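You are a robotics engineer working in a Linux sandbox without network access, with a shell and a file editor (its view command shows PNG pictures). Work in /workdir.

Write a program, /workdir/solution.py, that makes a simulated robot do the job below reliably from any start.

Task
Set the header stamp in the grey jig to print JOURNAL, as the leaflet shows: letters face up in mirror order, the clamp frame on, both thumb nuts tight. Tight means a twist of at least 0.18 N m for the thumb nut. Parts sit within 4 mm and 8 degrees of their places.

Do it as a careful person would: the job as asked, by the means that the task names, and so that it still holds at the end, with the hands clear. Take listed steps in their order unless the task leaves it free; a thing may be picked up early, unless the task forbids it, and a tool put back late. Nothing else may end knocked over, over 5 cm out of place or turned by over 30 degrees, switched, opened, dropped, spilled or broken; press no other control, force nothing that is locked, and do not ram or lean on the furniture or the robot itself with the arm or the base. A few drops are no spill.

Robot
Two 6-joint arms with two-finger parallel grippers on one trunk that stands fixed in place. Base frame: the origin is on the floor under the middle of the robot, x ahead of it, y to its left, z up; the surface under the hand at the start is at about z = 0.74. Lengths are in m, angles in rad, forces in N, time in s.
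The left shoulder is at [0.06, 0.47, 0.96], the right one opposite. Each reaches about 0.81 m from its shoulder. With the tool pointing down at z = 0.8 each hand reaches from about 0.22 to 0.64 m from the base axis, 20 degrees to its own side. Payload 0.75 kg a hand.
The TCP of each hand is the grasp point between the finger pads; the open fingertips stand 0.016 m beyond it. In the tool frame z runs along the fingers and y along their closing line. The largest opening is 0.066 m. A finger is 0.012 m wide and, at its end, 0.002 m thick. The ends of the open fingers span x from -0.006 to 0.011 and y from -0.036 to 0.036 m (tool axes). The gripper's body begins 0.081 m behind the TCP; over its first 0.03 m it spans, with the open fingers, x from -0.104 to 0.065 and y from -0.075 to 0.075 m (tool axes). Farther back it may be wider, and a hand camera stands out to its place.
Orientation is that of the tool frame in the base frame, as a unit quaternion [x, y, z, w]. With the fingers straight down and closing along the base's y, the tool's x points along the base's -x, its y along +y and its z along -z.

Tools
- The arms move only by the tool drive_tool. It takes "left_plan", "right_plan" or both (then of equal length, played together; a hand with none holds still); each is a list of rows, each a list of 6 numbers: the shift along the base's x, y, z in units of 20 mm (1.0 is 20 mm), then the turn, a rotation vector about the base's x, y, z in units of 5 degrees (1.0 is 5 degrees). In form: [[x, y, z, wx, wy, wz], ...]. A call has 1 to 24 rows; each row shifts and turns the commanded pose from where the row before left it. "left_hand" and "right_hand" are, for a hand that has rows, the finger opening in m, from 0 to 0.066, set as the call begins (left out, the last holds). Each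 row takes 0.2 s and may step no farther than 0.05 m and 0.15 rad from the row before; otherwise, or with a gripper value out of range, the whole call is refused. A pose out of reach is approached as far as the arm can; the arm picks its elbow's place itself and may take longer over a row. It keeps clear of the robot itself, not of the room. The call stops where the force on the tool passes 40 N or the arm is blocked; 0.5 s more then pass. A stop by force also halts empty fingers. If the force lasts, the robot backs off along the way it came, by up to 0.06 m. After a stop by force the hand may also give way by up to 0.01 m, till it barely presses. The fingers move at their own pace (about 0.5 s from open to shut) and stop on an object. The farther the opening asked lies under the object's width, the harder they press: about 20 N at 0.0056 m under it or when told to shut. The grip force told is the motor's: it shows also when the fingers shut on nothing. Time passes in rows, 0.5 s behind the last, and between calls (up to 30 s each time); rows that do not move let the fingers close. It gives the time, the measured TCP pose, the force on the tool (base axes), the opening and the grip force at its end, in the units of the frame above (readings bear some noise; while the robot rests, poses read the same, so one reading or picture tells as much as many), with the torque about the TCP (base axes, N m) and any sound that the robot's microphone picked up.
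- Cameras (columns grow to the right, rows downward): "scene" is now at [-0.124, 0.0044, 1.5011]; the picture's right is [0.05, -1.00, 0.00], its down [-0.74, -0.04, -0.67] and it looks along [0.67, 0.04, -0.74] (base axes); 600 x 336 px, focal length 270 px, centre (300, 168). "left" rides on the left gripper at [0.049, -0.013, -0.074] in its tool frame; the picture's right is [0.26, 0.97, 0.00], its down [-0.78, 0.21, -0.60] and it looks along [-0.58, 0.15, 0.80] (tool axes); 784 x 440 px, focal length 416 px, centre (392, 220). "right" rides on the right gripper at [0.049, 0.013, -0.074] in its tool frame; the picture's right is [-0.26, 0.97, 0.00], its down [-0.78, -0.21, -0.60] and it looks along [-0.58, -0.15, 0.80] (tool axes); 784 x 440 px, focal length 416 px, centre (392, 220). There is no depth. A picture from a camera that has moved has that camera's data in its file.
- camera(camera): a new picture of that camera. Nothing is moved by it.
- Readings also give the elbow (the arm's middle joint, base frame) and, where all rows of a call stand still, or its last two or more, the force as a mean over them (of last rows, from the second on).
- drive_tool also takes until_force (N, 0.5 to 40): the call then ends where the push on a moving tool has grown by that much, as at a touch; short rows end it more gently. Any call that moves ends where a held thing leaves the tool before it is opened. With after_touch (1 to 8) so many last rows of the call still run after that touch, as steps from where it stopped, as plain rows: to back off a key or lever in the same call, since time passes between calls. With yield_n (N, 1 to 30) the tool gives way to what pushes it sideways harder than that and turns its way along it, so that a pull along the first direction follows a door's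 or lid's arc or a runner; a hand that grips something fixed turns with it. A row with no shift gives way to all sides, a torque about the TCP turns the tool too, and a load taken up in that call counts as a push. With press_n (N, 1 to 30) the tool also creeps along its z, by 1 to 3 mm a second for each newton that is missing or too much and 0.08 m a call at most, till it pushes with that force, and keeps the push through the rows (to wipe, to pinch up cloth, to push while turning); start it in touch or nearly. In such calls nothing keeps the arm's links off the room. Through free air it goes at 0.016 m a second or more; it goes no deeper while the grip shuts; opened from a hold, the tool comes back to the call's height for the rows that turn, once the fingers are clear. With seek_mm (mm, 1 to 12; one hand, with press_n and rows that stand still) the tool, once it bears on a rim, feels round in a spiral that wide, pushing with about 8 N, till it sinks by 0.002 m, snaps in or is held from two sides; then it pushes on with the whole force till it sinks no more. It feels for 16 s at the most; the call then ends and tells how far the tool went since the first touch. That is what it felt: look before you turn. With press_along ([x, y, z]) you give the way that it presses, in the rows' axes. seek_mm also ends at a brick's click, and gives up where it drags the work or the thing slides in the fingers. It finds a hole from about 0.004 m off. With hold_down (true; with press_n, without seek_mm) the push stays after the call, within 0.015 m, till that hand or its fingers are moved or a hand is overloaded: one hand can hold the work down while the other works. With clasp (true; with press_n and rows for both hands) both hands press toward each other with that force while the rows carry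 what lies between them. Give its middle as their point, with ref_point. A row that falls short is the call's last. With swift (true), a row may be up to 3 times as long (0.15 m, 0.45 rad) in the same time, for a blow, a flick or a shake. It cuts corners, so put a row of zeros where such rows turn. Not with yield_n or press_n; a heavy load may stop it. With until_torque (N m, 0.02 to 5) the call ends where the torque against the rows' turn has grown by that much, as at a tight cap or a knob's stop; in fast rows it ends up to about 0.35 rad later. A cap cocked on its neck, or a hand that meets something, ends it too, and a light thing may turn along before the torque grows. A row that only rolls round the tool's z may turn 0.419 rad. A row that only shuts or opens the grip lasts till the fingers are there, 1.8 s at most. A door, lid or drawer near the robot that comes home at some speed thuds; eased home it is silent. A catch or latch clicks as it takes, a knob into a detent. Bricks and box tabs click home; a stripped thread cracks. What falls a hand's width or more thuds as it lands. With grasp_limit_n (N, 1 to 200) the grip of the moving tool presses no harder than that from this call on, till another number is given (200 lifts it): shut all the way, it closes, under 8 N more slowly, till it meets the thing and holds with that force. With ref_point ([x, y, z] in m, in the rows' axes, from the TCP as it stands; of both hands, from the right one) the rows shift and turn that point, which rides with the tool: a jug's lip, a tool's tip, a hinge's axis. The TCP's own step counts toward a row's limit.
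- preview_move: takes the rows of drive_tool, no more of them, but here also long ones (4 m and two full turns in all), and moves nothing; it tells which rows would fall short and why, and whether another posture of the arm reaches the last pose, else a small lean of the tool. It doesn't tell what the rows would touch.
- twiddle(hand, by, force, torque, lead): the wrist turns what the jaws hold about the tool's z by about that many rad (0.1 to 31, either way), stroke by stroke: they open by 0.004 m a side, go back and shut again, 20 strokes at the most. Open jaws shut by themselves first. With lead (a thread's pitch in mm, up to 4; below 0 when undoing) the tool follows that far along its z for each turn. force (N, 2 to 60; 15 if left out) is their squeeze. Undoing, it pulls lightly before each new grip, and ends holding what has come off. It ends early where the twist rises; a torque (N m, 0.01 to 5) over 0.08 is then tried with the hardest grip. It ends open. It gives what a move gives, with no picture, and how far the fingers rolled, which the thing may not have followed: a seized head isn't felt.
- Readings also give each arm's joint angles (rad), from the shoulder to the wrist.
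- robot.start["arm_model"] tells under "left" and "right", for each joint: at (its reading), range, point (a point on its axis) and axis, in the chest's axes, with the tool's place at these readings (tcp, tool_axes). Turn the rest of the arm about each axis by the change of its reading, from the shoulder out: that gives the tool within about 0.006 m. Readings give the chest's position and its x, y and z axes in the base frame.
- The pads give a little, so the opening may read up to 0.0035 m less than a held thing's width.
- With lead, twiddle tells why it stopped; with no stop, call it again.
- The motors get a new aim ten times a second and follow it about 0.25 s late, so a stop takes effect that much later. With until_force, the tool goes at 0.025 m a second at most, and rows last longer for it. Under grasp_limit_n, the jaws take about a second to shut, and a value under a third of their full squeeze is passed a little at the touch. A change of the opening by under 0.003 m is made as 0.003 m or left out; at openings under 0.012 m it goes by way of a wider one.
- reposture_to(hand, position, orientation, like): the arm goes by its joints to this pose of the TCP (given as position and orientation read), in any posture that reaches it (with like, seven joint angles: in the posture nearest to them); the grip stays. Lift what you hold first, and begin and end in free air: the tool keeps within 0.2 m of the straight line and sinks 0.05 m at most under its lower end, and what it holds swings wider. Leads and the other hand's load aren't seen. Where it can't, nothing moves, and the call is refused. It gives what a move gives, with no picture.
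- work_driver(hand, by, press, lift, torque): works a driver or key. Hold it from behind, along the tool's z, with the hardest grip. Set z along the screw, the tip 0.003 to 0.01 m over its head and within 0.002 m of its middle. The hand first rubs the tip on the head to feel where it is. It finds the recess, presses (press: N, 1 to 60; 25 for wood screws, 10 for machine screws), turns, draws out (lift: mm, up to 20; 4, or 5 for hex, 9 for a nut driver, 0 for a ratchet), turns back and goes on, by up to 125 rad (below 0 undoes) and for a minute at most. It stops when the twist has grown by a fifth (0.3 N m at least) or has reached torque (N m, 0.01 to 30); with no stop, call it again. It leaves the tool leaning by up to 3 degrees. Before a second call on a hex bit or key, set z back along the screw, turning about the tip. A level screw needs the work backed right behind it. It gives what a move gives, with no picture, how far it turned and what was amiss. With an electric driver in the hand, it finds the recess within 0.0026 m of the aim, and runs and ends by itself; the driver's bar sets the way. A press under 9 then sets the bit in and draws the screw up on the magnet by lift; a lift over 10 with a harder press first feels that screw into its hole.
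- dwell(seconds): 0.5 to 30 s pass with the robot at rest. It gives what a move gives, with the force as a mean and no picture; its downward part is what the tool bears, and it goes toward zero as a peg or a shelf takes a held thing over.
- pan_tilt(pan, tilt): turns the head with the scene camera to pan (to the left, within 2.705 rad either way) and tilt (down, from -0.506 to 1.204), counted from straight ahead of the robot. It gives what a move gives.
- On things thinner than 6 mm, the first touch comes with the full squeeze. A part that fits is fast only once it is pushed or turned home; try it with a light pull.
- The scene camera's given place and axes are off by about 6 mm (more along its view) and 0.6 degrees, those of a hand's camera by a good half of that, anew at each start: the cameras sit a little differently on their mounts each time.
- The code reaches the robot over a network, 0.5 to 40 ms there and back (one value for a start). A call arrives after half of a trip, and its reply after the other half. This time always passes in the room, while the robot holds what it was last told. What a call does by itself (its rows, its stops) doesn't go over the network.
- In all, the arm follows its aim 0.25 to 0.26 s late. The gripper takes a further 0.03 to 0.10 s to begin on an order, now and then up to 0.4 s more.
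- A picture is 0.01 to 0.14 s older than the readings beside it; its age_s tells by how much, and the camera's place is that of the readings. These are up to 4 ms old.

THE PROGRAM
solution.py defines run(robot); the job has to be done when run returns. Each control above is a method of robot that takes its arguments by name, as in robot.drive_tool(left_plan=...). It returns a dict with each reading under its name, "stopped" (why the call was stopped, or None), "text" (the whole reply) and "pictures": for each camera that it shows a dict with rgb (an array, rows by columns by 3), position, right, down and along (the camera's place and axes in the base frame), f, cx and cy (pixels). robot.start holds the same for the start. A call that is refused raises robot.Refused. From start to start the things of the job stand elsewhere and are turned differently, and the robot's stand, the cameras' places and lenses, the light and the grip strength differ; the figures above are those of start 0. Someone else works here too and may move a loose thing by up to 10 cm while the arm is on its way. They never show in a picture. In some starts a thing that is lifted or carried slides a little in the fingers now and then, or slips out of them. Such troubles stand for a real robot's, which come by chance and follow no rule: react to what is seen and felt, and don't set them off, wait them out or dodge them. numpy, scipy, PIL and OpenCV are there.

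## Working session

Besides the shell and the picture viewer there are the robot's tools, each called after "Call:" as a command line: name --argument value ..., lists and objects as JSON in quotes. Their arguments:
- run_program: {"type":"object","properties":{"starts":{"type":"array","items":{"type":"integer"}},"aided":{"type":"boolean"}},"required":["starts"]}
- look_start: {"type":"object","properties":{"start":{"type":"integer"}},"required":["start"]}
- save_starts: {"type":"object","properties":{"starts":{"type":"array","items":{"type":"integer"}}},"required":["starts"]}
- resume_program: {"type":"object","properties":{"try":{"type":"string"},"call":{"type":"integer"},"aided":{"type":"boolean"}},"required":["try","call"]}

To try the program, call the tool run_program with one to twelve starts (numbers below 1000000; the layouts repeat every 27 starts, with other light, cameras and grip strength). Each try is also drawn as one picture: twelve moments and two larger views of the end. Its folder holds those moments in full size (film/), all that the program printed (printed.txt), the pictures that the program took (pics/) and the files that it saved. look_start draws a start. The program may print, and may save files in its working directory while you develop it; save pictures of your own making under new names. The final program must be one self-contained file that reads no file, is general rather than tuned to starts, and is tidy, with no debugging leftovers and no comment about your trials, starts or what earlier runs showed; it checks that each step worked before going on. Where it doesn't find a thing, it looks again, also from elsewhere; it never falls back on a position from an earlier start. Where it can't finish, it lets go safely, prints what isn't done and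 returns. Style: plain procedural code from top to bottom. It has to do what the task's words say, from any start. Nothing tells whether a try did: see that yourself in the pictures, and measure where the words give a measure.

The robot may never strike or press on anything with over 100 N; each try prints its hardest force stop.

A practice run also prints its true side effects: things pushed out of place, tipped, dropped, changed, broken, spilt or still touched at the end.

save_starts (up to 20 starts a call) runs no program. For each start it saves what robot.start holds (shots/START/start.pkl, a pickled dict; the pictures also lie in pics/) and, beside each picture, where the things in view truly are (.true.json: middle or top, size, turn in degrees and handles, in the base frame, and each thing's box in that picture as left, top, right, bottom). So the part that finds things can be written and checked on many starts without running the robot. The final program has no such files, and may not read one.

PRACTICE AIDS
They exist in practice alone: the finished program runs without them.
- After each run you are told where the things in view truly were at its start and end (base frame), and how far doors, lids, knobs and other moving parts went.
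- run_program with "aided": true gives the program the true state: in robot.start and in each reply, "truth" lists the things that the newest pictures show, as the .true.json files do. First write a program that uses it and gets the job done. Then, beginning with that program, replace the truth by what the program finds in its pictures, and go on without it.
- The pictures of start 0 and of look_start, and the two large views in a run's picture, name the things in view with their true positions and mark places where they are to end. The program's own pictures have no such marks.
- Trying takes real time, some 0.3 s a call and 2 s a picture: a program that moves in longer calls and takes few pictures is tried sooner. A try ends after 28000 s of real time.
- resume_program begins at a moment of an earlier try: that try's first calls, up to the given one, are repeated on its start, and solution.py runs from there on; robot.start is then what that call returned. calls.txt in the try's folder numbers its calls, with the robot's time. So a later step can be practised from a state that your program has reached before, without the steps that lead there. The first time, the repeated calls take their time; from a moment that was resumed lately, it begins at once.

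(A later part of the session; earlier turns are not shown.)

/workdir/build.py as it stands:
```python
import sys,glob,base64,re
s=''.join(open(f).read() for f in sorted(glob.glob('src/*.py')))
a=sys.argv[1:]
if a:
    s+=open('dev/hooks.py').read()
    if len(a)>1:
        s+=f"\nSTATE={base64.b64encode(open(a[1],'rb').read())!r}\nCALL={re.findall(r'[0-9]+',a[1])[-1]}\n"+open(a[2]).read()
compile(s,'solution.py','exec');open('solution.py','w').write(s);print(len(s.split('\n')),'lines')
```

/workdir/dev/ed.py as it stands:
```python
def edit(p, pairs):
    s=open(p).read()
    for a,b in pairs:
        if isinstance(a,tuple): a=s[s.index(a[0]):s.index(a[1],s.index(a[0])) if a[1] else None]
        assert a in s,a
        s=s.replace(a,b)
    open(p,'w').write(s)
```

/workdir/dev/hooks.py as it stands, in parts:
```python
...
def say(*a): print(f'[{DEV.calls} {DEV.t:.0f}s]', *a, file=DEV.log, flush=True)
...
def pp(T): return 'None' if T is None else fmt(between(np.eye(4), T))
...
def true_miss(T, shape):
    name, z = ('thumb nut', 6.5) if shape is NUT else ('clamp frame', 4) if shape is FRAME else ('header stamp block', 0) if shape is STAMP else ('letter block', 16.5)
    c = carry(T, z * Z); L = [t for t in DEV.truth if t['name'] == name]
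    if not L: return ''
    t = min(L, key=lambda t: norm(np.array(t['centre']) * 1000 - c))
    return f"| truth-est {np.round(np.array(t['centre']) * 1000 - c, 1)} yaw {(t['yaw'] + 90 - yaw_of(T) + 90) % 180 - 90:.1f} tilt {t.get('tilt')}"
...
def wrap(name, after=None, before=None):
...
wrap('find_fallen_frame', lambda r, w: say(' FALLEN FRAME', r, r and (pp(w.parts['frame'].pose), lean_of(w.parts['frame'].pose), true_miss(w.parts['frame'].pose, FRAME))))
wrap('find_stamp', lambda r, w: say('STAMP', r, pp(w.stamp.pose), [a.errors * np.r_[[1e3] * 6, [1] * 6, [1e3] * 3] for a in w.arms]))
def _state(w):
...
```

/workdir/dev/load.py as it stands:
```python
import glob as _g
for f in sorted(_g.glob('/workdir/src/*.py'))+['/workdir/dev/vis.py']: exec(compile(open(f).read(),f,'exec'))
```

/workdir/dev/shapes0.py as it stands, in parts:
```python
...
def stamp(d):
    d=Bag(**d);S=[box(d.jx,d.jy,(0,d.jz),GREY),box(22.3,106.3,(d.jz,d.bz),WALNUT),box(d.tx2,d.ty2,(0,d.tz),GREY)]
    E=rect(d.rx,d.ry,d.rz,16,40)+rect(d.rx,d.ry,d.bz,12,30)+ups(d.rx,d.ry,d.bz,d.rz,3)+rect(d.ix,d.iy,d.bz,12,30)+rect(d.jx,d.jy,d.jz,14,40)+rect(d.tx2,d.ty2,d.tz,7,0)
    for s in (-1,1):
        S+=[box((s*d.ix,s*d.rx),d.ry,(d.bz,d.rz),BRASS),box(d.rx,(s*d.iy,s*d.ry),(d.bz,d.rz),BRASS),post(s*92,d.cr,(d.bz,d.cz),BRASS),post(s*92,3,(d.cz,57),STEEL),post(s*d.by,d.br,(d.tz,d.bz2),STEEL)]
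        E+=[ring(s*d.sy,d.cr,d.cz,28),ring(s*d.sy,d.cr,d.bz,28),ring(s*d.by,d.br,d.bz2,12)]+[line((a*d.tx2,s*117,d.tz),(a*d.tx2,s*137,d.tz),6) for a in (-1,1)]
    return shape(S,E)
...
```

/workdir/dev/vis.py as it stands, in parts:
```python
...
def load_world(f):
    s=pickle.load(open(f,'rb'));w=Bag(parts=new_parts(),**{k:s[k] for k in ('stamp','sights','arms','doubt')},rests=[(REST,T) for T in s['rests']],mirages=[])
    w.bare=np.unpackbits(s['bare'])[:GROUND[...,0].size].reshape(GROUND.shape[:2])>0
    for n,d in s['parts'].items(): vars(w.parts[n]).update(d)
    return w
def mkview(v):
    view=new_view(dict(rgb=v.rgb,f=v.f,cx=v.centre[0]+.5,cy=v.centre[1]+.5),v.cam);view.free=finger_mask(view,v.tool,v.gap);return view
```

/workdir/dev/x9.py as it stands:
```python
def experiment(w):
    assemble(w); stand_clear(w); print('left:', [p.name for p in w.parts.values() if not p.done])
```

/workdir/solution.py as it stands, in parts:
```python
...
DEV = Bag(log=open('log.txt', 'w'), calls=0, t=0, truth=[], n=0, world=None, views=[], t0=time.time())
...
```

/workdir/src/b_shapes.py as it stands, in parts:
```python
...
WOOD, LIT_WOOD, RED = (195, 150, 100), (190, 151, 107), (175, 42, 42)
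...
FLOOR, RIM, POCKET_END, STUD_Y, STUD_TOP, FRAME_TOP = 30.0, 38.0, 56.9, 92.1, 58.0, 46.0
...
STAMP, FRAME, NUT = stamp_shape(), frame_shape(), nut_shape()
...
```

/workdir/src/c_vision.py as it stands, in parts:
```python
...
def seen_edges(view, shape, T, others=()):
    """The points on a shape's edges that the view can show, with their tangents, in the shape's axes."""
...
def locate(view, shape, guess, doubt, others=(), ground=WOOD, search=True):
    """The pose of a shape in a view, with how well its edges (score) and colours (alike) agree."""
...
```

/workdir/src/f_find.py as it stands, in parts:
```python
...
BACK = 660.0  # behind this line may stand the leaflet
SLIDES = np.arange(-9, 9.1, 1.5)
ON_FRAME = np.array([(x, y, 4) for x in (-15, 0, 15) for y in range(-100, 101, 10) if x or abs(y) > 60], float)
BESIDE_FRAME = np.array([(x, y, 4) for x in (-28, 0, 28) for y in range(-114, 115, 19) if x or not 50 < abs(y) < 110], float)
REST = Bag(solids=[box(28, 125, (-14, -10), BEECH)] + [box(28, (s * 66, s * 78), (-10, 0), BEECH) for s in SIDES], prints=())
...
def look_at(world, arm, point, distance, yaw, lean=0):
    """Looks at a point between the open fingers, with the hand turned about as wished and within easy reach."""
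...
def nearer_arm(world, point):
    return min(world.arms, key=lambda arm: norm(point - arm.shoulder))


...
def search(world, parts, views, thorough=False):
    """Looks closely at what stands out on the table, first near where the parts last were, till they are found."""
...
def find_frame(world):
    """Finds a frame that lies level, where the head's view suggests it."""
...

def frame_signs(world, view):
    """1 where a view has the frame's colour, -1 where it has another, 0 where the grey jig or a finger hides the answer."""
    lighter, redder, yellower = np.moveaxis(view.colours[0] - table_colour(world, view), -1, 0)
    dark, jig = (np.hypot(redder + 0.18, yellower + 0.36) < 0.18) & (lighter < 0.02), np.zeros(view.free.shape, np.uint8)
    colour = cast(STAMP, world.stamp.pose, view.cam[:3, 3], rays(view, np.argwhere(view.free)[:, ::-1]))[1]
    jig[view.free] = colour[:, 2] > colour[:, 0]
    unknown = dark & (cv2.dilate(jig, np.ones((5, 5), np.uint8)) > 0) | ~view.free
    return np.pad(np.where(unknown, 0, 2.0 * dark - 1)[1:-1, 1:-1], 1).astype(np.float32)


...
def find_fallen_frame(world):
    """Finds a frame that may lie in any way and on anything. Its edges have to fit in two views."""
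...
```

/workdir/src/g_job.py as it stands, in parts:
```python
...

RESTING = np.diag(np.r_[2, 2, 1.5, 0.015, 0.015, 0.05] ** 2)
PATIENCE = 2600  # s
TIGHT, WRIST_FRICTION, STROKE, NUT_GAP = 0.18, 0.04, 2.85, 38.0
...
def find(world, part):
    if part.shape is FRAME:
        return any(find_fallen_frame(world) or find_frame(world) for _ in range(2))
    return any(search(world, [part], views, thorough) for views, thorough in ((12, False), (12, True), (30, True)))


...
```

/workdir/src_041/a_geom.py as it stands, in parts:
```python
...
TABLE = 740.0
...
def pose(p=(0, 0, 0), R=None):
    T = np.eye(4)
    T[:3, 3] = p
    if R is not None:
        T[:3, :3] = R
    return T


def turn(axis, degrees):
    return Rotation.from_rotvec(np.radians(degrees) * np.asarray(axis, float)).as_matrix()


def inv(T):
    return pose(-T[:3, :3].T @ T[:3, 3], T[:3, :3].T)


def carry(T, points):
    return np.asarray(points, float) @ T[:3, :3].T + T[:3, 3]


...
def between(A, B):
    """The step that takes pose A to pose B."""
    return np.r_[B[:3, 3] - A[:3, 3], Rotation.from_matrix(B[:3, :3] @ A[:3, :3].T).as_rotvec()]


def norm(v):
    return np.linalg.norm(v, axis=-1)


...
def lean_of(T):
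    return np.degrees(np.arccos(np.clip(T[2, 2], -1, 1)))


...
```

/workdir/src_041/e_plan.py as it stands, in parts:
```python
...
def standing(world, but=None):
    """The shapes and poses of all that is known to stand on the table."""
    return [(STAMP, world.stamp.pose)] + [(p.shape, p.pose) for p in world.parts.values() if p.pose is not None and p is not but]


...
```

```bash
cd /workdir && cat > dev/t_seat3.py <<'E'
exec(open('/workdir/dev/load.py').read())
import re,os
def seatfit(w,view):
    seat=w.stamp.pose@pose(RIM*Z); others=standing(w)
    starts=[seat@pose(z*Z,turn(X,tilt)) for z in (0,6,12,18) for tilt in ((-3,0,3) if z else (0,))]
    return seat,max((locate(view,FRAME,T,RESTING,others,WOOD,False) for T in starts),key=lambda f:f.score+f.alike)
for run in sys.argv[1:]:
    log=open(f'{run}/log.txt').read()
    m=re.search(r'\[(\d+) \d+s\] PART frame',log)
    if not m: continue
    c=int(m[1])
    w=load_world(f'{run}/state_{c}.pkl'); w.parts['frame'].pose=None
    V=[v for v in pickle.load(open(f'{run}/views.pkl','rb')) if v.call>=c and v.gap>55]
    out=[]
    for v in V:
        tr=[t for t in v.truth if t['name']=='clamp frame']
        on=bool(tr) and abs(tr[0]['centre'][2]-0.782)<.002 and norm(np.array(tr[0]['centre'][:2])*1000-w.stamp.pose[:2,3])<12
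        view=mkview(v)
        if len(seen_edges(view,FRAME,w.stamp.pose@pose(RIM*Z),standing(w))[0])<120: continue
        seat,f=seatfit(w,view)
        d=norm(view.cam[:3,3]-seat[:3,3])
        out.append(f"{'ON ' if on else 'off'} {v.call} d{d:.0f} s{f.score:.2f} a{f.alike:.2f} n{f.count} dz{between(seat,f.pose)[2]:.1f} l{lean_of(f.pose):.1f}"+(f" tz{tr[0]['centre'][2]*1000:.0f}" if tr and not on else ''))
        if len(out)>=6: break
    print(run[5:],' | '.join(out),flush=True)
E
(python3 dev/t_seat3.py runs/052_start{302,1004,1028,1032,1044,1090,1147} runs/029_start29 runs/030_start48 runs/033_start67 > v/s1.txt &  python3 dev/t_seat3.py runs/052_start{1116,1128,1149,1170,1174} runs/040_start{198,191,203,211,218,225} > v/s2.txt; wait); cat v/s1.txt v/s2.txt; grep -h "SEATED frame False" runs/0[345]*/log.txt | awk '{ if ($6<6 && $6>-6 && $7<6 && $7>-6) print }' | head -20
```

```text
052_start302 off 221 d190 s0.42 a0.52 n217 dz18.2 l0.3 tz758 | ON  250 d142 s0.78 a0.85 n147 dz0.5 l0.3 | ON  252 d202 s0.90 a0.90 n182 dz-0.0 l0.5 | ON  405 d171 s0.57 a0.30 n161 dz1.0 l0.4 | ON  502 d183 s0.77 a0.44 n146 dz0.7 l0.4
052_start1004 off 240 d194 s0.36 a0.48 n247 dz12.7 l0.5 tz758 | ON  258 d148 s0.80 a0.80 n155 dz-0.0 l0.9 | ON  260 d193 s0.82 a0.85 n163 dz0.2 l0.3 | ON  408 d176 s0.50 a0.32 n170 dz0.3 l0.2 | ON  510 d186 s0.61 a0.46 n189 dz5.0 l3.5
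052_start1028 off 216 d183 s0.48 a0.37 n194 dz0.3 l0.2 tz758 | off 232 d252 s0.46 a0.64 n138 dz0.4 l0.2 tz744 | off 234 d184 s0.37 a0.58 n212 dz6.5 l0.1 tz744 | off 243 d183 s0.35 a0.57 n208 dz6.4 l0.1 tz744 | off 252 d308 s0.47 a0.26 n135 dz12.4 l3.0 tz744 | off 255 d345 s0.57 a0.47 n224 dz4.9 l0.0 tz744
052_start1032 off 184 d201 s0.36 a0.44 n263 dz18.4 l0.4 tz758 | off 209 d202 s0.38 a0.43 n259 dz18.3 l2.7 tz758 | off 231 d158 s0.88 a0.70 n141 dz0.6 l1.2 tz785 | ON  472 d178 s0.61 a0.50 n186 dz-0.2 l0.1
052_start1044 off 244 d188 s0.36 a0.47 n228 dz5.3 l0.3 tz758 | off 259 d259 s0.43 a0.34 n211 dz17.2 l2.7 tz744 | off 261 d189 s0.29 a0.51 n233 dz12.5 l2.9 tz744 | off 270 d188 s0.36 a0.53 n221 dz12.3 l0.1 tz744 | off 293 d187 s0.34 a0.52 n226 dz12.1 l0.2 tz744 | ON  312 d152 s0.87 a0.77 n139 dz-0.7 l0.1
052_start1090 off 206 d189 s0.40 a0.48 n231 dz11.1 l0.6 tz758 | off 222 d205 s0.57 a0.59 n130 dz0.6 l0.2 tz744 | off 224 d184 s0.39 a0.51 n213 dz6.2 l0.1 tz744 | ON  247 d150 s0.84 a0.61 n137 dz-0.1 l0.1 | ON  405 d175 s0.71 a0.49 n194 dz0.5 l0.3 | ON  421 d182 s0.80 a0.53 n141 dz-0.8 l0.5
052_start1147 off 174 d188 s0.34 a0.56 n208 dz5.7 l0.2 tz758 | off 191 d187 s0.35 a0.57 n211 dz5.9 l0.2 tz744 | ON  205 d316 s0.79 a0.82 n235 dz-0.4 l0.4 | ON  207 d298 s0.76 a0.73 n315 dz0.7 l0.4 | ON  209 d299 s0.77 a0.84 n246 dz-1.3 l0.6 | ON  211 d288 s0.66 a0.69 n263 dz1.0 l0.5
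029_start29 off 290 d432 s0.56 a0.31 n338 dz11.8 l3.4 tz776 | off 309 d186 s0.40 a0.53 n203 dz6.0 l0.3 tz744 | off 311 d187 s0.52 a0.38 n210 dz-0.2 l0.5 tz744 | off 313 d188 s0.49 a0.39 n226 dz10.4 l0.2 tz744 | off 318 d200 s0.56 a0.36 n181 dz0.6 l0.5 tz744 | off 320 d267 s0.45 a0.50 n220 dz-0.2 l0.4 tz744
030_start48 off 202 d179 s0.37 a0.52 n208 dz11.8 l0.1 tz758 | off 218 d368 s0.56 a0.50 n102 dz17.8 l2.8 tz758 | off 220 d241 s0.58 a0.44 n177 dz12.1 l0.2 tz758 | off 222 d181 s0.38 a0.47 n231 dz18.6 l0.1 tz758 | off 230 d184 s0.33 a0.51 n225 dz12.1 l2.8 tz758 | off 247 d186 s0.33 a0.55 n121 dz0.0 l0.2 tz744
033_start67 off 191 d185 s0.40 a0.56 n218 dz6.1 l0.3 tz758 | off 209 d184 s0.39 a0.63 n188 dz5.5 l0.2 tz744 | off 261 d185 s0.39 a0.62 n190 dz5.3 l0.2 tz744 | off 269 d184 s0.38 a0.58 n184 dz5.5 l0.2 tz744 | off 276 d360 s0.44 a0.45 n307 dz11.2 l3.3 tz744 | off 279 d280 s0.52 a0.26 n243 dz0.4 l0.3 tz744
052_start1116 off 224 d191 s0.50 a0.35 n192 dz0.7 l0.1 tz758 | off 227 d195 s0.37 a0.31 n146 dz6.3 l2.9 tz758 | off 243 d195 s0.36 a0.54 n219 dz17.3 l0.2 tz744 | ON  261 d156 s0.86 a0.75 n135 dz-1.5 l0.2 | ON  278 d239 s0.85 a0.77 n138 dz0.3 l0.2 | ON  290 d183 s0.69 a0.40 n142 dz0.0 l0.6
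052_start1128 off 189 d186 s0.32 a0.51 n235 dz17.5 l3.0 tz758 | off 206 d190 s0.40 a0.47 n276 dz17.8 l0.4 tz758 | ON  226 d150 s0.70 a0.64 n131 dz-0.3 l0.3 | ON  358 d180 s0.74 a0.40 n120 dz0.4 l0.4
052_start1149 off 197 d192 s0.46 a0.50 n241 dz18.7 l0.2 tz758 | off 212 d214 s0.55 a0.49 n133 dz0.1 l0.6 tz744 | off 214 d191 s0.40 a0.54 n229 dz17.8 l3.1 tz744 | ON  231 d149 s0.88 a0.85 n139 dz-0.3 l0.1 | ON  234 d386 s0.90 a0.70 n259 dz0.4 l0.3 | ON  363 d261 s0.83 a0.71 n199 dz0.2 l0.4
052_start1170 off 200 d193 s0.39 a0.52 n220 dz6.5 l0.1 tz758 | off 203 d199 s0.45 a0.33 n109 dz-0.3 l0.4 tz758 | off 220 d193 s0.41 a0.54 n222 dz6.0 l0.2 tz744 | ON  242 d159 s0.83 a0.76 n143 dz-0.6 l0.7 | ON  275 d187 s0.70 a0.40 n136 dz4.4 l3.5 | ON  486 d180 s0.77 a0.37 n153 dz0.1 l0.3
052_start1174 off 194 d188 s0.36 a0.52 n204 dz5.5 l0.1 tz758 | off 211 d188 s0.38 a0.53 n226 dz6.5 l0.1 tz744 | ON  231 d149 s0.75 a0.79 n118 dz0.1 l0.5 | ON  362 d265 s0.77 a0.75 n193 dz-0.7 l0.8 | ON  375 d162 s0.63 a0.54 n125 dz-0.6 l0.1 | ON  472 d182 s0.51 a0.46 n240 dz5.5 l0.4
040_start198 off 215 d185 s0.37 a0.50 n201 dz5.6 l0.1 tz758 | off 218 d185 s0.35 a0.35 n106 dz18.5 l3.2 tz758 | off 234 d187 s0.36 a0.55 n220 dz17.3 l0.2 tz744 | off 242 d185 s0.35 a0.54 n202 dz5.9 l0.2 tz744 | off 254 d185 s0.36 a0.54 n203 dz6.0 l0.3 tz744 | ON  276 d150 s0.81 a0.75 n138 dz-0.7 l0.0
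040_start191 off 215 d187 s0.53 a0.40 n188 dz0.4 l0.2 tz758 | off 231 d253 s0.49 a0.62 n135 dz0.7 l0.4 tz744 | off 233 d186 s0.36 a0.55 n208 dz5.7 l0.1 tz744 | ON  254 d149 s0.88 a0.81 n135 dz-0.4 l0.2 | ON  269 d234 s0.79 a0.91 n147 dz-0.1 l0.1 | ON  284 d177 s0.76 a0.53 n145 dz0.3 l0.3
040_start203 off 223 d186 s0.39 a0.45 n192 dz12.3 l2.8 tz758 | off 227 d198 s0.38 a0.15 n107 dz18.4 l2.9 tz758 | off 244 d185 s0.50 a0.41 n183 dz0.2 l0.4 tz744 | ON  262 d148 s0.65 a0.77 n127 dz-0.1 l0.3 | ON  278 d300 s0.92 a0.83 n137 dz-0.5 l0.7 | ON  298 d190 s0.75 a0.38 n170 dz0.5 l0.2
040_start211 off 221 d184 s0.40 a0.58 n218 dz11.5 l0.1 tz758 | ON  242 d148 s0.77 a0.77 n137 dz-0.3 l0.3 | ON  361 d173 s0.73 a0.43 n190 dz1.0 l0.6 | ON  380 d182 s0.76 a0.43 n130 dz0.6 l0.3
040_start218 off 206 d180 s0.34 a0.60 n197 dz6.0 l0.1 tz758 | off 223 d245 s0.48 a0.62 n130 dz0.8 l0.2 tz744 | off 225 d180 s0.36 a0.61 n194 dz6.3 l0.2 tz744 | off 245 d144 s0.83 a0.83 n159 dz0.3 l0.4 tz785 | off 259 d236 s0.30 a0.78 n154 dz-0.1 l0.2 tz785 | off 262 d234 s0.65 a0.79 n185 dz4.9 l0.7 tz785
040_start225 off 190 d189 s0.34 a0.54 n192 dz5.7 l0.2 tz758 | off 193 d194 s0.42 a0.21 n129 dz5.3 l3.0 tz758 | off 210 d192 s0.35 a0.58 n184 dz5.7 l0.1 tz744 | ON  232 d154 s0.84 a0.73 n136 dz-1.2 l0.9 | ON  267 d338 s0.79 a0.84 n146 dz0.2 l0.0 | ON  300 d185 s0.66 a0.42 n140 dz0.1 l0.2
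[226 421s]  SEATED frame False -0.5 1.3 2.2 1.3 0.4 -0.2 in stamp -0.5 1.3 40.2 1.3 0.4 -0.2
[229 432s]  SEATED frame False 0.4 -0.4 2.4 1.7 0.6 -0.2 in stamp 0.4 -0.4 40.4 1.7 0.6 -0.2
[241 508s]  SEATED frame False 1.5 -2.1 2.7 0.0 0.1 -0.1 in stamp 1.6 -2.1 40.7 0.0 0.1 -0.1
[243 515s]  SEATED frame False 1.2 0.3 2.8 -1.2 0.0 0.1 in stamp 1.2 0.3 40.8 -1.2 0.0 0.1
[312 669s]  SEATED frame False -0.2 -2.1 2.3 -0.7 -0.2 -0.6 in stamp -0.2 -2.1 40.3 -0.7 -0.2 -0.6
[314 674s]  SEATED frame False -0.3 -2.3 3.0 -0.7 -0.3 -0.7 in stamp -0.3 -2.3 41.0 -0.7 -0.3 -0.7
[213 410s]  SEATED frame False -0.5 -1.8 3.2 -1.2 -0.3 -0.1 in stamp -0.5 -1.8 41.2 -1.2 -0.3 -0.1
[216 421s]  SEATED frame False -0.4 0.5 2.4 -1.9 -0.2 -0.6 in stamp -0.4 0.5 40.4 -1.9 -0.2 -0.6
```

```bash
cd /workdir && cp -r src src_052 && cd dev && python3 - <<'E'
from ed import edit
edit('/workdir/src/f_find.py',[('''def frame_signs(world, view):''','''def find_frame_on_studs(world):
    """Finds a frame that has dropped into its seat or hangs on the studs over it."""
    frame, middle = world.parts["frame"], carry(world.stamp.pose, RIM * Z)
    starts = [pose(RIM * Z)] + [pose((RIM + z) * Z, turn(X, tilt)) for z in (6, 12, 18) for tilt in (-3, 0, 3)]
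    for yaw in (20, 70) if frame.last is not None and frame.last[2, 3] > TABLE + 25 else ():
        view = look_at(world, nearer_arm(world, middle), middle, 240, yaw)
        if view is None:
            continue
        fit = max((locate(view, FRAME, world.stamp.pose @ T, RESTING, standing(world), WOOD, False) for T in starts), key=evidence)
        if fit.count > 100 and fit.score > 0.66 and fit.alike > 0.6:
            frame.pose, frame.fallen = fit.pose, False
            return True
    return False


def frame_signs(world, view):''')])
edit('/workdir/src/g_job.py',[('''any(find_fallen_frame(world) or find_frame(world) for _ in range(2))''','''any(find_frame_on_studs(world) or find_fallen_frame(world) or find_frame(world) for _ in range(2))'''),
('''RESTING = np.diag(np.r_[2, 2, 1.5, 0.015, 0.015, 0.05] ** 2)
''','')])
edit('/workdir/src/f_find.py',[('''SLIDES = np.arange(-9, 9.1, 1.5)
''','''SLIDES = np.arange(-9, 9.1, 1.5)
RESTING = np.diag(np.r_[2, 2, 1.5, 0.015, 0.015, 0.05] ** 2)
''')])
edit('/workdir/dev/hooks.py',[("wrap('find_stamp',","wrap('find_frame_on_studs', lambda r, w: say(' ON STUDS', r, r and (pp(inv(w.stamp.pose) @ w.parts['frame'].pose), true_miss(w.parts['frame'].pose, FRAME))))\nwrap('find_stamp',")])
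E
cd /workdir && cat src/d_arms.py && awk 'length>130' src/*.py | wc -l; awk '{ if (length>m) m=length } END {print m}' src/*.py
```

```text
# ---------------------------------------------------------------- moving the soft arms
# A joint rests behind its aim, by gravity and against the way it last turned. So every exact move ends alike,
# coming down from above, and what it misses by is taken off the next aim.

DOWN = turn(Y, 180)
SINKING = np.array([-0.004, -0.006, -0.003, 0, 0, 0])
RISING = np.array([0.006, -0.034, -0.014, 0, 0, 0])
HALTED = np.array([0, -0.018, -0.007, 0, 0, 0])
WIDE, CLEAR, REACH = 66.0, TABLE + 80, 600.5
HAND_ENDS = np.array([[x, y, z] for x, half, z in ((-6, 35, 16), (6, 35, 16), (65, 30, -61), (65, 60, -81), (-104, 45, -81),
                                                   (-70, 75, -81), (40, 75, -81)) for y in (-half, half)], float)


def take_readings(world, reply):
    world.time = reply["t"]
    for arm in world.arms:
        turned = Rotation.from_quat(reply[arm.name + "_orientation"]).as_matrix()
        arm.q = joints(arm.shoulder, pose(1000 * np.array(reply[arm.name + "_position"]), turned))
        arm.straight = reply[arm.name + "_joint angles"][3] < BENT + 0.08
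        arm.gap = 1000 * reply[arm.name + "_finger_gap"]
        arm.twist = -turned[:, 2] @ reply[arm.name + "_wrist_torque"]


def tool_of(arm):
    return true_tool(arm, arm.q)


def outward(arm, point):
    level = (point - arm.shoulder) * [1, 1, 0]
    return level / norm(level)


def holding(arm):
    return arm.gap > arm.width - 6


def reset_aim(arm):
    arm.aim, arm.miss = forward(arm.shoulder, arm.q + HALTED), np.zeros(6)


def bend_elbow(world, arm):
    """Brings back an elbow that has reached its straight position, from which rows don't lead back."""
    q = arm.q + [0, -0.3, 0.45, 0, -0.15, 0]
    T = forward(arm.shoulder, q)
    reply = world.robot.reposture_to(hand=arm.name, position=(T[:3, 3] / 1000).tolist(), like=np.insert(q, 2, 0).tolist(),
                                     orientation=Rotation.from_matrix(T[:3, :3]).as_quat().tolist())
    take_readings(world, reply)


def within_reach(arm, aim):
    wrist = carry(aim, -HAND * Z) - arm.shoulder
    return moved(aim, min(0.0, REACH / norm(wrist) - 1) * wrist)


def rows_for(step):
    return max(norm(step[:3]) / 49, norm(step[3:]) / 0.147)


def drive(world, arm, steps, gap=None, pace=1.0, **options):
    """Moves the arm's aim by these steps. False where the robot stopped the move or fell short of it."""
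    rows, aim = [], arm.aim
    for step in steps:
        count = int(rows_for(step) / pace) + 1
        rows += [(np.r_[step[:3] / 20, np.degrees(step[3:]) / 5] / count).tolist()] * count
        aim = moved(aim, step)
    fingers = {} if gap is None else {arm.name + "_hand": min(gap, WIDE) / 1000}
    for first in range(0, len(rows), 24):
        reply = world.robot.drive_tool(**{arm.name + "_plan": rows[first:first + 24]}, **(fingers if first == 0 else {}), **options)
        take_readings(world, reply)
        if reply["stopped"] or "out of reach" in reply["text"] or arm.straight:
            if arm.straight:
                bend_elbow(world, arm)
            reset_aim(arm)
            return False
    arm.aim = aim
    return True


def roll(world, arm, angle, **options):
    """Rolls the hand about the line of its fingers, in long rows where the robot takes them."""
    step = np.r_[0, 0, 0, angle * arm.aim[:3, 2]]
    try:
        return drive(world, arm, [step], pace=2.8, **options)
    except world.robot.Refused:
        return drive(world, arm, [step], **options)


def follow(world, arm, path, gap=None):
    """Aims the arm at these joint angles in turn."""
    aims = [arm.aim] + [within_reach(arm, moved(forward(arm.shoulder, q), -arm.miss)) for q in path]
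    return drive(world, arm, [between(a, b) for a, b in zip(aims, aims[1:])], gap)


def set_fingers(world, arm, gap):
    """A stop by force also halts the fingers, so they are told once more after one."""
    if not drive(world, arm, [np.zeros(6)], gap):
        drive(world, arm, [np.zeros(6)], gap)


def lowest(arm, tool):
    ends = HAND_ENDS if arm.load is None else np.vstack([HAND_ENDS, carry(arm.grip, arm.load.shape.points)])
    return carry(tool, ends)[:, 2].min()


def aloft(arm, tool):
    return moved(tool, max(0.0, CLEAR - lowest(arm, tool)) * Z)


def drawn_back(tool):
    """Where the hand may turn without coming near what stands at the back of the table."""
    return moved(tool, min(0.0, 570 - tool[0, 3]) * X)


def lift_path(arm, height):
    rises = [rise for rise in (2, 12, 32) if rise < height - 2] + [height]
    return [read_joints(arm, moved(tool_of(arm), rise * Z)) + RISING for rise in rises]


def last_stretch(arm, tool):
    """Aims that bring the tool down to a pose with shoulder and elbow both sinking, however far the arm is stretched."""
    wrist = carry(tool, -HAND * Z)
    lifted = read_joints(arm, tool) - [0, 11 / norm(wrist - arm.shoulder), 0.01, 0, 0, 0]
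    rise = carry(true_tool(arm, lifted), -HAND * Z) - wrist
    leads = ((1, RISING), (0.8, RISING * [1, 0.5, 1, 0, 0, 0]), (0.5, SINKING), (0.2, SINKING), (0, SINKING))
    return [read_joints(arm, moved(tool, share * rise)) + lead for share, lead in leads]


def learn_miss(arm, tool, gain):
    """Allows in further aims for what the hand has missed this pose by."""
    arm.miss = arm.miss + gain * between(forward(arm.shoulder, read_joints(arm, tool)), forward(arm.shoulder, arm.q))


def way_to(arm, tool):
    """Aims that lead up, over all that stands on the table, and from above to a true pose of the tool."""
    now, above = tool_of(arm), aloft(arm, moved(tool, 14 * Z))
    path = lift_path(arm, aloft(arm, now)[2, 3] - now[2, 3])
    if norm(between(now, tool)[3:]) > 0.3 or norm((tool - now)[:2, 3]) > 60:
        a, b = read_joints(arm, drawn_back(aloft(arm, now))), read_joints(arm, drawn_back(above))
        fine = [read_joints(arm, aloft(arm, drawn_back(true_tool(arm, q)))) + RISING for q in np.linspace(a, b, 150)]
        for q, onward in zip(fine, fine[1:]):
            if rows_for(between(forward(arm.shoulder, path[-1]), forward(arm.shoulder, onward))) > 0.98:
                path.append(q)
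    if above[2, 3] > tool[2, 3] + 16:
        path.append(read_joints(arm, above) + RISING)
    return path + last_stretch(arm, tool)


def travel(world, arm, tool, gap=None):
    """Goes to a pose, with a second try after a stop. A hand that has lost its load stays where that happened."""
    arrived = follow(world, arm, way_to(arm, tool), gap)
    if not arrived and (arm.load is None or holding(arm)):
        arrived = follow(world, arm, way_to(arm, tool), gap)
    if arrived:
        learn_miss(arm, tool, 0.9)
        arm.aim, arm.miss = moved(arm.aim, 0.15 * arm.miss), 0.85 * arm.miss
    return arrived


def park(world, arm):
    place = pose((300, 0.85 * arm.shoulder[1], 980), DOWN)
    if norm(between(tool_of(arm), place)[:3]) > 45:
        travel(world, arm, place)


def height_play(arm, tool):
    """How many times more than usual the hand's height scatters, where the arm is nearly stretched."""
    return float(np.clip(0.65 / (read_joints(arm, tool)[2] - BENT), 1, 2))


def line_up(world, arm, grip, goal, tolerance, length=0.0, gap=None):
    """Comes down, anew if need be, till the pose `grip` (in the tool's axes) meets its goal; length weighs the yaw."""
    tool, first_miss, heights = goal @ inv(grip), arm.miss, []
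    play = height_play(arm, tool)
    for attempt in range(6):
        rise = lift_path(arm, 2) if tool_of(arm)[2, 3] < tool[2, 3] + 8 else []
        if not follow(world, arm, rise + last_stretch(arm, tool), gap if attempt == 0 else None):
            return False
        miss = between(goal, tool_of(arm) @ grip)
        heights.append(miss[2] / play)
        if sum(height > 6 for height in heights) > 1 or len(heights) > 3 and min(heights[-4:]) > 2:
            arm.miss = first_miss
            return False
        learn_miss(arm, tool, 0.85 if norm(miss[:3]) > 5 * play else 0.6)
        if norm(miss[:2]) + length * abs(miss[5]) < tolerance * (1 + 0.15 * attempt) and abs(miss[2]) < 2.5 * play:
            return True
    return False


def sink(world, arm, grip, goal):
    """Goes on down to the goal. Gives the height over it at which the pose `grip` stays."""
    now = tool_of(arm) @ grip
    count = int(max(0.0, now[2, 3] - goal[2, 3]) / 4.5) + 1
    heights = np.linspace(now[2, 3] - goal[2, 3], 0, count + 1)[1:]
    follow(world, arm, [read_joints(arm, moved(goal, height * Z) @ inv(grip)) + SINKING for height in heights])
    return (tool_of(arm) @ grip)[2, 3] - goal[2, 3]


def swing(world, arm, tool, shifts):
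    """Swings the fingers round a pose by the wrist alone, which sticks far less than the arm."""
    wrist, aims = carry(tool, -HAND * Z), []
    for x, y, yaw in shifts:
        R = Rotation.from_rotvec(np.cross(tool[:3, 2], (x, y, 0)) / HAND + np.radians(yaw) * tool[:3, 2]).as_matrix() @ tool[:3, :3]
        aims.append(read_joints(arm, pose(wrist + HAND * R[:, 2], R)) + SINKING)
    follow(world, arm, aims)


def work_down(world, arm, goal, enough, wiggles=((2, -2 * Z), (3.5, -3.5 * Z))):
    """Sinks the held part till it is within `enough` of the goal's height. Held up, it is wiggled: how far, and round where."""
    for reach, shift in ((0, None), *wiggles):
        if reach:
            turns = np.linspace(0, 4 * np.pi, 15)
            circles = np.c_[reach * np.cos(turns), reach * np.sin(turns), 0.35 * reach * np.sin(1.5 * turns)]
            swing(world, arm, moved(goal, shift) @ inv(arm.grip), [*circles, np.zeros(3)])
        else:
            sink(world, arm, arm.grip, goal)
        if not holding(arm):
            break
        if (tool_of(arm) @ arm.grip)[2, 3] - goal[2, 3] < enough:
            return True
    return False
7
132
```

```bash
cd /workdir && python3 build.py dev runs/052_start1147/state_213.pkl dev/x9.py && python3 -c "import ast;ast.parse(open('solution.py').read())" && wc -l solution.py
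```

```text
1977 lines
1976 solution.py
```

Call:
resume_program --try "052_start1147" --call 213 --aided true

```text
start 1147: the program ran to its end; ended at 929 s after 286 calls; force stops 0; side effects: none; picture: runs/053_start1147/film.png
truly, at the start (base frame, m): letter block middle [0.395, 0.258, 0.76], turned -95.0 degrees; letter block middle [0.392, -0.152, 0.76], turned -105.0 degrees; letter block middle [0.456, -0.168, 0.76], turned -105.0 degrees; letter block middle [0.379, -0.2, 0.76], turned -105.0 degrees; letter block middle [0.461, 0.252, 0.76], turned -95.0 degrees; letter block middle [0.399, 0.308, 0.76], turned -95.0 degrees; letter block middle [0.465, 0.302, 0.76], turned -95.0 degrees; clamp frame middle [0.595, 0.035, 0.758], turned -88.0 degrees; thumb nut middle [0.617, -0.168, 0.746], turned 98.0 degrees; thumb nut middle [0.613, -0.268, 0.746], turned 47.0 degrees; blue type tray middle [0.417, -0.184, 0.745], turned -105.0 degrees; header stamp block middle [0.465, 0.02, 0.772], turned -90.0 degrees; teal type tray middle [0.43, 0.28, 0.745], turned -95.0 degrees; frame rest middle [0.595, 0.035, 0.747], turned -88.0 degrees; fountain pen cap middle [0.428, -0.47, 0.777], turned -90.0 degrees
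truly, at the end (base frame, m): letter block middle [0.465, 0.053, 0.786], turned -90.0 degrees; letter block middle [0.465, 0.069, 0.786], turned -90.0 degrees; clamp frame middle [0.465, 0.02, 0.782], turned -90.0 degrees; thumb nut middle [0.465, -0.072, 0.792], turned 79.0 degrees; thumb nut middle [0.465, 0.112, 0.792], turned 169.0 degrees; fountain pen cap middle [0.428, -0.47, 0.777], turned -90.0 degrees; fountain pen cap middle [0.428, -0.515, 0.777], turned -90.0 degrees; nib section middle [0.485, -0.47, 0.784], turned 90.0 degrees; fountain pen cap middle [0.428, -0.56, 0.777], turned -90.0 degrees; nib section middle [0.485, -0.515, 0.784], turned 90.0 degrees; teal type tray middle [0.43, 0.28, 0.745], turned -95.0 degrees; nib holder middle [0.455, -0.515, 0.767], turned -90.0 degrees; nib section middle [0.485, -0.56, 0.784], turned 90.0 degrees; blue type tray middle [0.417, -0.184, 0.745], turned -105.0 degrees; marble pen stand middle [0.475, -0.74, 0.764], turned -90.0 degrees
left: []
```

```bash
cd /workdir && grep -E "ON STUDS|SEATED|TIGHT|TWIST|PART|!|END" runs/053_start1147/log.txt | cut -c1-220
```

```text
[213 0s]  SEATED frame False -17.8 -0.6 1.5 -2.0 67.1 -2.3 in stamp -17.8 -0.5 39.5 -1.6 67.2 -2.3
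[213 0s] PART frame real 392s cpu 2s
[215 436s]  ON STUDS True ('-0.3 -0.2 38.6 0.1 -0.1 0.1', '| truth-est [-3.6 -2.2 -0.6] yaw -0.4 tilt 0')
[215 436s]  SEATED frame True -0.3 -0.2 0.6 0.1 -0.1 0.1 in stamp -0.3 -0.2 38.6 0.1 -0.1 0.1
[215 436s]  SEATED first nut False 150.8 -94.6 -51.9 0.0 -0.0 -0.3 in stamp 150.2 -187.6 0.1 0.0 -0.0 -0.3
[215 436s] PART first nut real 401s cpu 4s
[218 446s]  SEATED first nut False 151.6 -95.8 -52.5 0.1 -0.1 -0.3 in stamp 151.0 -188.8 -0.5 0.1 -0.1 -0.3
[229 464s]  SEATED first nut True -0.2 -0.3 -1.1 -0.1 0.1 30.0 in stamp -0.2 -92.4 50.9 -0.1 0.1 30.0
[229 464s] PART first nut real 453s cpu 9s
[275 561s]    ! drive_tool stopped in row 10 (right hand): the torque grew by the amount asked; the commanded pose is now the measured one stopped in row 10 (right hand): the torque grew by the amount asked; the commande
[321 604s]  TWIST 0.27
[325 608s] TIGHT first nut True ('-0.3 -91.4 45.9 -0.0 -0.0 -0.3', '| truth-est [-4.2 -2.  -0.4] yaw -11.0 tilt 0') [79.0, 47.0]
[325 608s]  SEATED second nut False 148.3 -377.8 -51.8 0.1 -0.0 -0.3 in stamp 146.1 -286.6 0.2 0.1 -0.0 -0.3
[325 608s] PART second nut real 781s cpu 10s
[328 618s]  SEATED second nut False 149.5 -379.0 -38.8 -0.5 179.9 0.0 in stamp 147.3 -287.8 13.2 0.5 179.9 0.0
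[331 630s]  SEATED second nut False 148.8 -379.6 -53.9 -0.5 0.1 -71.2 in stamp 146.6 -288.3 -1.9 -0.5 0.1 -71.2
[334 642s]  SEATED second nut False 149.7 -379.9 -53.8 0.1 0.9 144.5 in stamp 147.5 -288.7 -1.8 0.2 0.9 144.5
[338 650s]    ! drive_tool stopped in row 8 (right hand): the held thing left the tool; the commanded pose is now the measured one stopped in row 8 (right hand): the held thing left the tool; the commanded pose is now th
[344 661s]  SEATED second nut False 146.0 -418.2 -38.7 0.5 -180.0 0.0 in stamp 143.6 -327.0 13.3 -0.5 -180.0 0.0
[344 661s] PART second nut real 868s cpu 21s
[347 670s]  SEATED second nut False 145.5 -417.7 -40.0 -0.5 179.6 0.6 in stamp 143.1 -326.4 12.0 0.5 179.6 0.6
[366 710s]  SEATED second nut False -187.5 -119.8 -37.8 2.7 -124.3 -128.4 in stamp -188.2 -26.6 14.2 2.0 -124.3 -128.4
[366 710s] PART second nut real 957s cpu 35s
[369 721s]  SEATED second nut False -186.9 -120.4 -39.3 2.8 -125.6 -127.0 in stamp -187.6 -27.2 12.7 2.1 -125.6 -127.0
[387 754s]  SEATED second nut False -105.0 -118.1 -52.3 0.1 0.1 -0.3 in stamp -105.7 -25.4 -0.3 0.1 0.1 -0.3
[387 754s] PART second nut real 1033s cpu 45s
[390 764s]  SEATED second nut False -105.6 -118.2 -52.7 0.0 0.2 -0.3 in stamp -106.3 -25.5 -0.7 0.0 0.2 -0.3
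[402 782s]  SEATED second nut True 0.1 0.1 -0.4 0.3 -0.2 -149.9 in stamp 0.1 92.2 51.6 0.3 -0.2 -149.9
[402 782s] PART second nut real 1080s cpu 48s
[447 875s]    ! drive_tool stopped in row 10 (left hand): the torque grew by the amount asked; the commanded pose is now the measured one stopped in row 10 (left hand): the torque grew by the amount asked; the commanded 
[493 918s]  TWIST 0.31
[497 921s] TIGHT second nut True ('0.4 92.6 45.7 0.2 -0.2 -0.3', '| truth-est [-4.  -2.2 -0.2] yaw 79.0 tilt 0') [79.0, 169.0]
[499 929s] END real 1426s cpu 50s
```

View /workdir/runs/053_start1147/film.png

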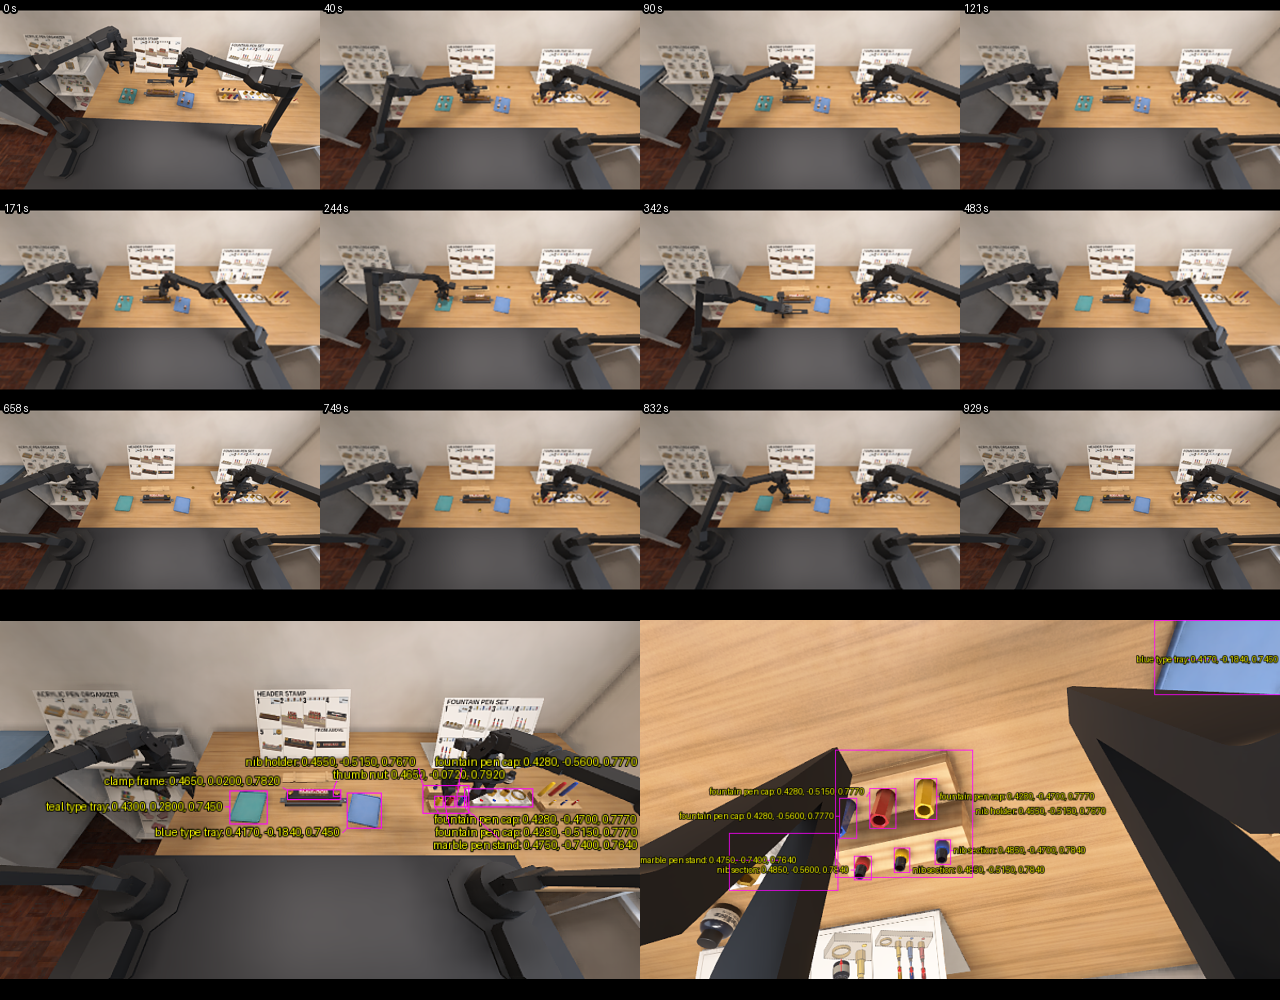

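```bash
cd /workdir && python3 build.py && cp solution.py solution_054.py && rm -rf src_054 && cp -r src src_054 && python3 - <<'E'
import ast,builtins,re
src=open('/workdir/solution.py').read(); t=ast.parse(src)
defined=set(dir(builtins)); 
for n in ast.walk(t):
    if isinstance(n,(ast.FunctionDef,ast.ClassDef)): defined.add(n.name)
    if isinstance(n,ast.Name) and isinstance(n.ctx,ast.Store): defined.add(n.id)
    if isinstance(n,ast.arg): defined.add(n.arg)
    if isinstance(n,(ast.Import,ast.ImportFrom)):
        for a in n.names: defined.add((a.asname or a.name).split('.')[0])
    if isinstance(n,ast.ExceptHandler) and n.name: defined.add(n.name)
used={n.id for n in ast.walk(t) if isinstance(n,ast.Name) and isinstance(n.ctx,ast.Load)}
print('undefined',used-defined)
top=set()
for n in t.body:
    if isinstance(n,ast.FunctionDef): top.add(n.name)
    if isinstance(n,ast.Assign): top|={m.id for x in n.targets for m in ast.walk(x) if isinstance(m,ast.Name)}
    if isinstance(n,(ast.Import,ast.ImportFrom)): top|={(a.asname or a.name) for a in n.names}
print('unused',top-used)
print([l for l in src.split('\n') if re.search(r'open\(|truth|DEV|pickle|print\(|imwrite',l)])
exec(compile(src,'s','exec'),{})
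E
sed -n 1,170p solution.py
```

```text
1860 lines
undefined set()
unused {'run'}
['            print("The robot refused a move:", refusal)', '    print("Not done: " + ", ".join(left) if left else "JOURNAL is set, the frame is on and both nuts are tight.")']
"""Sets the header stamp to print JOURNAL: the letters, then the clamp frame, then both thumb nuts.

Each part is found by fitting its shape to the hand cameras' pictures, and is measured again in the fingers and in its seat.
Every picture that shows the stamp also tells where the soft arms truly stand. Lengths are in mm.
"""

from itertools import cycle
from types import SimpleNamespace as Bag

import cv2
import numpy as np
from scipy.spatial import cKDTree
from scipy.spatial.transform import Rotation

TABLE = 740.0
X, Y, Z = np.eye(3)


# ---------------------------------------------------------------- poses (4 x 4, in mm)

def pose(p=(0, 0, 0), R=None):
    T = np.eye(4)
    T[:3, 3] = p
    if R is not None:
        T[:3, :3] = R
    return T


def turn(axis, degrees):
    return Rotation.from_rotvec(np.radians(degrees) * np.asarray(axis, float)).as_matrix()


def inv(T):
    return pose(-T[:3, :3].T @ T[:3, 3], T[:3, :3].T)


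def carry(T, points):
    return np.asarray(points, float) @ T[:3, :3].T + T[:3, 3]


def moved(T, step):
    """T shifted by step[:3] and turned about its own origin by step[3:], both in outer axes."""
    step = np.r_[step, np.zeros(6 - len(step))]
    return pose(T[:3, 3] + step[:3], Rotation.from_rotvec(step[3:]).as_matrix() @ T[:3, :3])


def between(A, B):
    """The step that takes pose A to pose B."""
    return np.r_[B[:3, 3] - A[:3, 3], Rotation.from_matrix(B[:3, :3] @ A[:3, :3].T).as_rotvec()]


def norm(v):
    return np.linalg.norm(v, axis=-1)


def yaw_of(T):
    return np.degrees(np.arctan2(T[1, 0] - T[0, 1], T[0, 0] + T[1, 1]))


def lean_of(T):
    return np.degrees(np.arccos(np.clip(T[2, 2], -1, 1)))


def spread(shift, lean, yaw=None):
    """Covariance of a pose step from its deviations in mm and degrees."""
    return np.diag(np.r_[np.ones(3) * shift, np.radians([lean, lean, lean if yaw is None else yaw])] ** 2)


# ---------------------------------------------------------------- the arm's geometry

SHOULDER_SIDE = {"left": 1, "right": -1}
UPPER_ARM, FOREARM, HAND = np.array([60.0, 0, 300]), 300.0, 199.7
BENT = np.arctan2(UPPER_ARM[0], UPPER_ARM[2])


def about(axis, angle):
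    c, s = np.cos(angle), np.sin(angle)
    return np.array([[c, 0, s], [0, 1, 0], [-s, 0, c]] if axis == "y" else [[c, -s, 0], [s, c, 0], [0, 0, 1]])


def links(shoulder, q):
    """The tool's pose, and a point on each joint's axis and that axis."""
    waist = about("z", q[0])
    fore = waist @ about("y", q[1] + q[2])
    rolled = fore @ about("z", q[3])
    hand = rolled @ about("y", q[4])
    elbow = shoulder + waist @ about("y", q[1]) @ UPPER_ARM
    wrist = elbow + FOREARM * fore[:, 2]
    tool = pose(wrist + HAND * hand[:, 2], hand @ about("z", q[5]))
    return (tool, np.array([shoulder, shoulder, elbow, wrist, wrist, wrist]),
            np.array([Z, waist[:, 1], waist[:, 1], fore[:, 2], rolled[:, 1], hand[:, 2]]))


def forward(shoulder, q):
    return links(shoulder, q)[0]


def joints(shoulder, T):
    """The joint angles for one or many tool poses, elbow up; the arm is nearly stretched where a pose is too far."""
    w = T[..., :3, 3] - HAND * T[..., :3, 2] - shoulder
    upper = norm(UPPER_ARM)
    elbow = np.arccos(np.clip((norm(w) ** 2 - upper ** 2 - FOREARM ** 2) / (2 * upper * FOREARM), -1, 0.985))
    pitch = np.arctan2(norm(w[..., :2]), w[..., 2]) - np.arctan2(FOREARM * np.sin(elbow), upper + FOREARM * np.cos(elbow))
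    waist = np.arctan2(w[..., 1], w[..., 0])
    (cw, cf), (sw, sf) = np.cos([waist, pitch + elbow]), np.sin([waist, pitch + elbow])
    fore = np.moveaxis(np.array([[cw * cf, sw * cf, -sf], [-sw, cw, 0 * cw], [cw * sf, sw * sf, cf]]), (0, 1), (-2, -1))
    M = fore @ T[..., :3, :3]
    return np.stack([waist, pitch - BENT, elbow + BENT, np.arctan2(M[..., 1, 2], M[..., 0, 2]),
                     np.arccos(np.clip(M[..., 2, 2], -1, 1)), np.arctan2(M[..., 2, 1], -M[..., 2, 0])], -1)


# ---------------------------------------------------------------- where the hands truly are
# An arm's errors: six joint offsets, the shift of its base, and the step of its camera, in the camera's axes.

ERROR_DOUBT = np.r_[0.02, 0.008, 0.008, 0.045, 0.045, 0.045, 6, 4, 3, 2.5, 2.5, 5, 0.005, 0.005, 0.005]
STAMP_DOUBT = np.r_[25, 25, 0.1]


def true_tool(arm, q):
    return forward(arm.shoulder + arm.errors[6:9], q + arm.errors[:6])


def read_joints(arm, T):
    """The joint readings at which the tool truly stands at pose T."""
    return joints(arm.shoulder + arm.errors[6:9], T) - arm.errors[:6]


def true_camera(arm, q):
    return true_tool(arm, q) @ arm.mount @ moved(np.eye(4), arm.errors[9:])


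def stamp_steps(world, arm, q):
    """How each unknown moves the stamp's pose against the pose at which this arm's camera sees it."""
    _, points, axes = links(arm.shoulder + arm.errors[6:9], q + arm.errors[:6])
    camera, middle = true_camera(arm, q), world.stamp.pose[:3, 3]
    lens, eye = camera[:3, :3].T, camera[:3, 3]
    steps, first = np.zeros((33, 6)), 0 if arm.name == "left" else 15
    steps[first:first + 15] = -np.block([[np.cross(axes, middle - points), axes], [np.eye(3), 0 * lens],
                                         [lens, 0 * lens], [np.cross(lens, middle - eye), lens]])
    steps[30:] = np.eye(6)[[0, 1, 5]]
    return steps.T


def calibrate(world):
    """Fits both arms' errors and the stamp's place to all sightings of the stamp."""
    prior = np.diag(np.r_[ERROR_DOUBT, ERROR_DOUBT, STAMP_DOUBT] ** -2.0)
    left, right = world.arms
    for _ in range(5):
        values = np.r_[left.errors, right.errors, between(world.stamp.first, world.stamp.pose)[[0, 1, 5]]]
        known, pull = prior.copy(), -prior @ values
        for sight in world.sights:
            J = stamp_steps(world, sight.arm, sight.q)
            miss = between(world.stamp.pose, true_camera(sight.arm, sight.q) @ sight.pose)
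            weight = sight.known / (1 + sight.misfit / 20)
            known += J.T @ weight @ J
            pull += J.T @ weight @ miss
        world.doubt = np.linalg.inv(known)
        step = world.doubt @ pull
        left.errors, right.errors = left.errors + step[:15], right.errors + step[15:30]
        world.stamp.pose = moved(world.stamp.pose, [step[30], step[31], 0, 0, 0, step[32]])
        for sight in world.sights:
            miss = between(world.stamp.pose, true_camera(sight.arm, sight.q) @ sight.pose)
            sight.misfit = miss @ sight.known @ miss


# ---------------------------------------------------------------- the parts' shapes (origin: middle of the underside)

INK = 5
WOOD, LIT_WOOD, RED = (195, 150, 100), (190, 151, 107), (175, 42, 42)
BRASS, GREY = ((165, 125, 40), (115, 70, 18)), ((75, 80, 90), (55, 58, 62))
```

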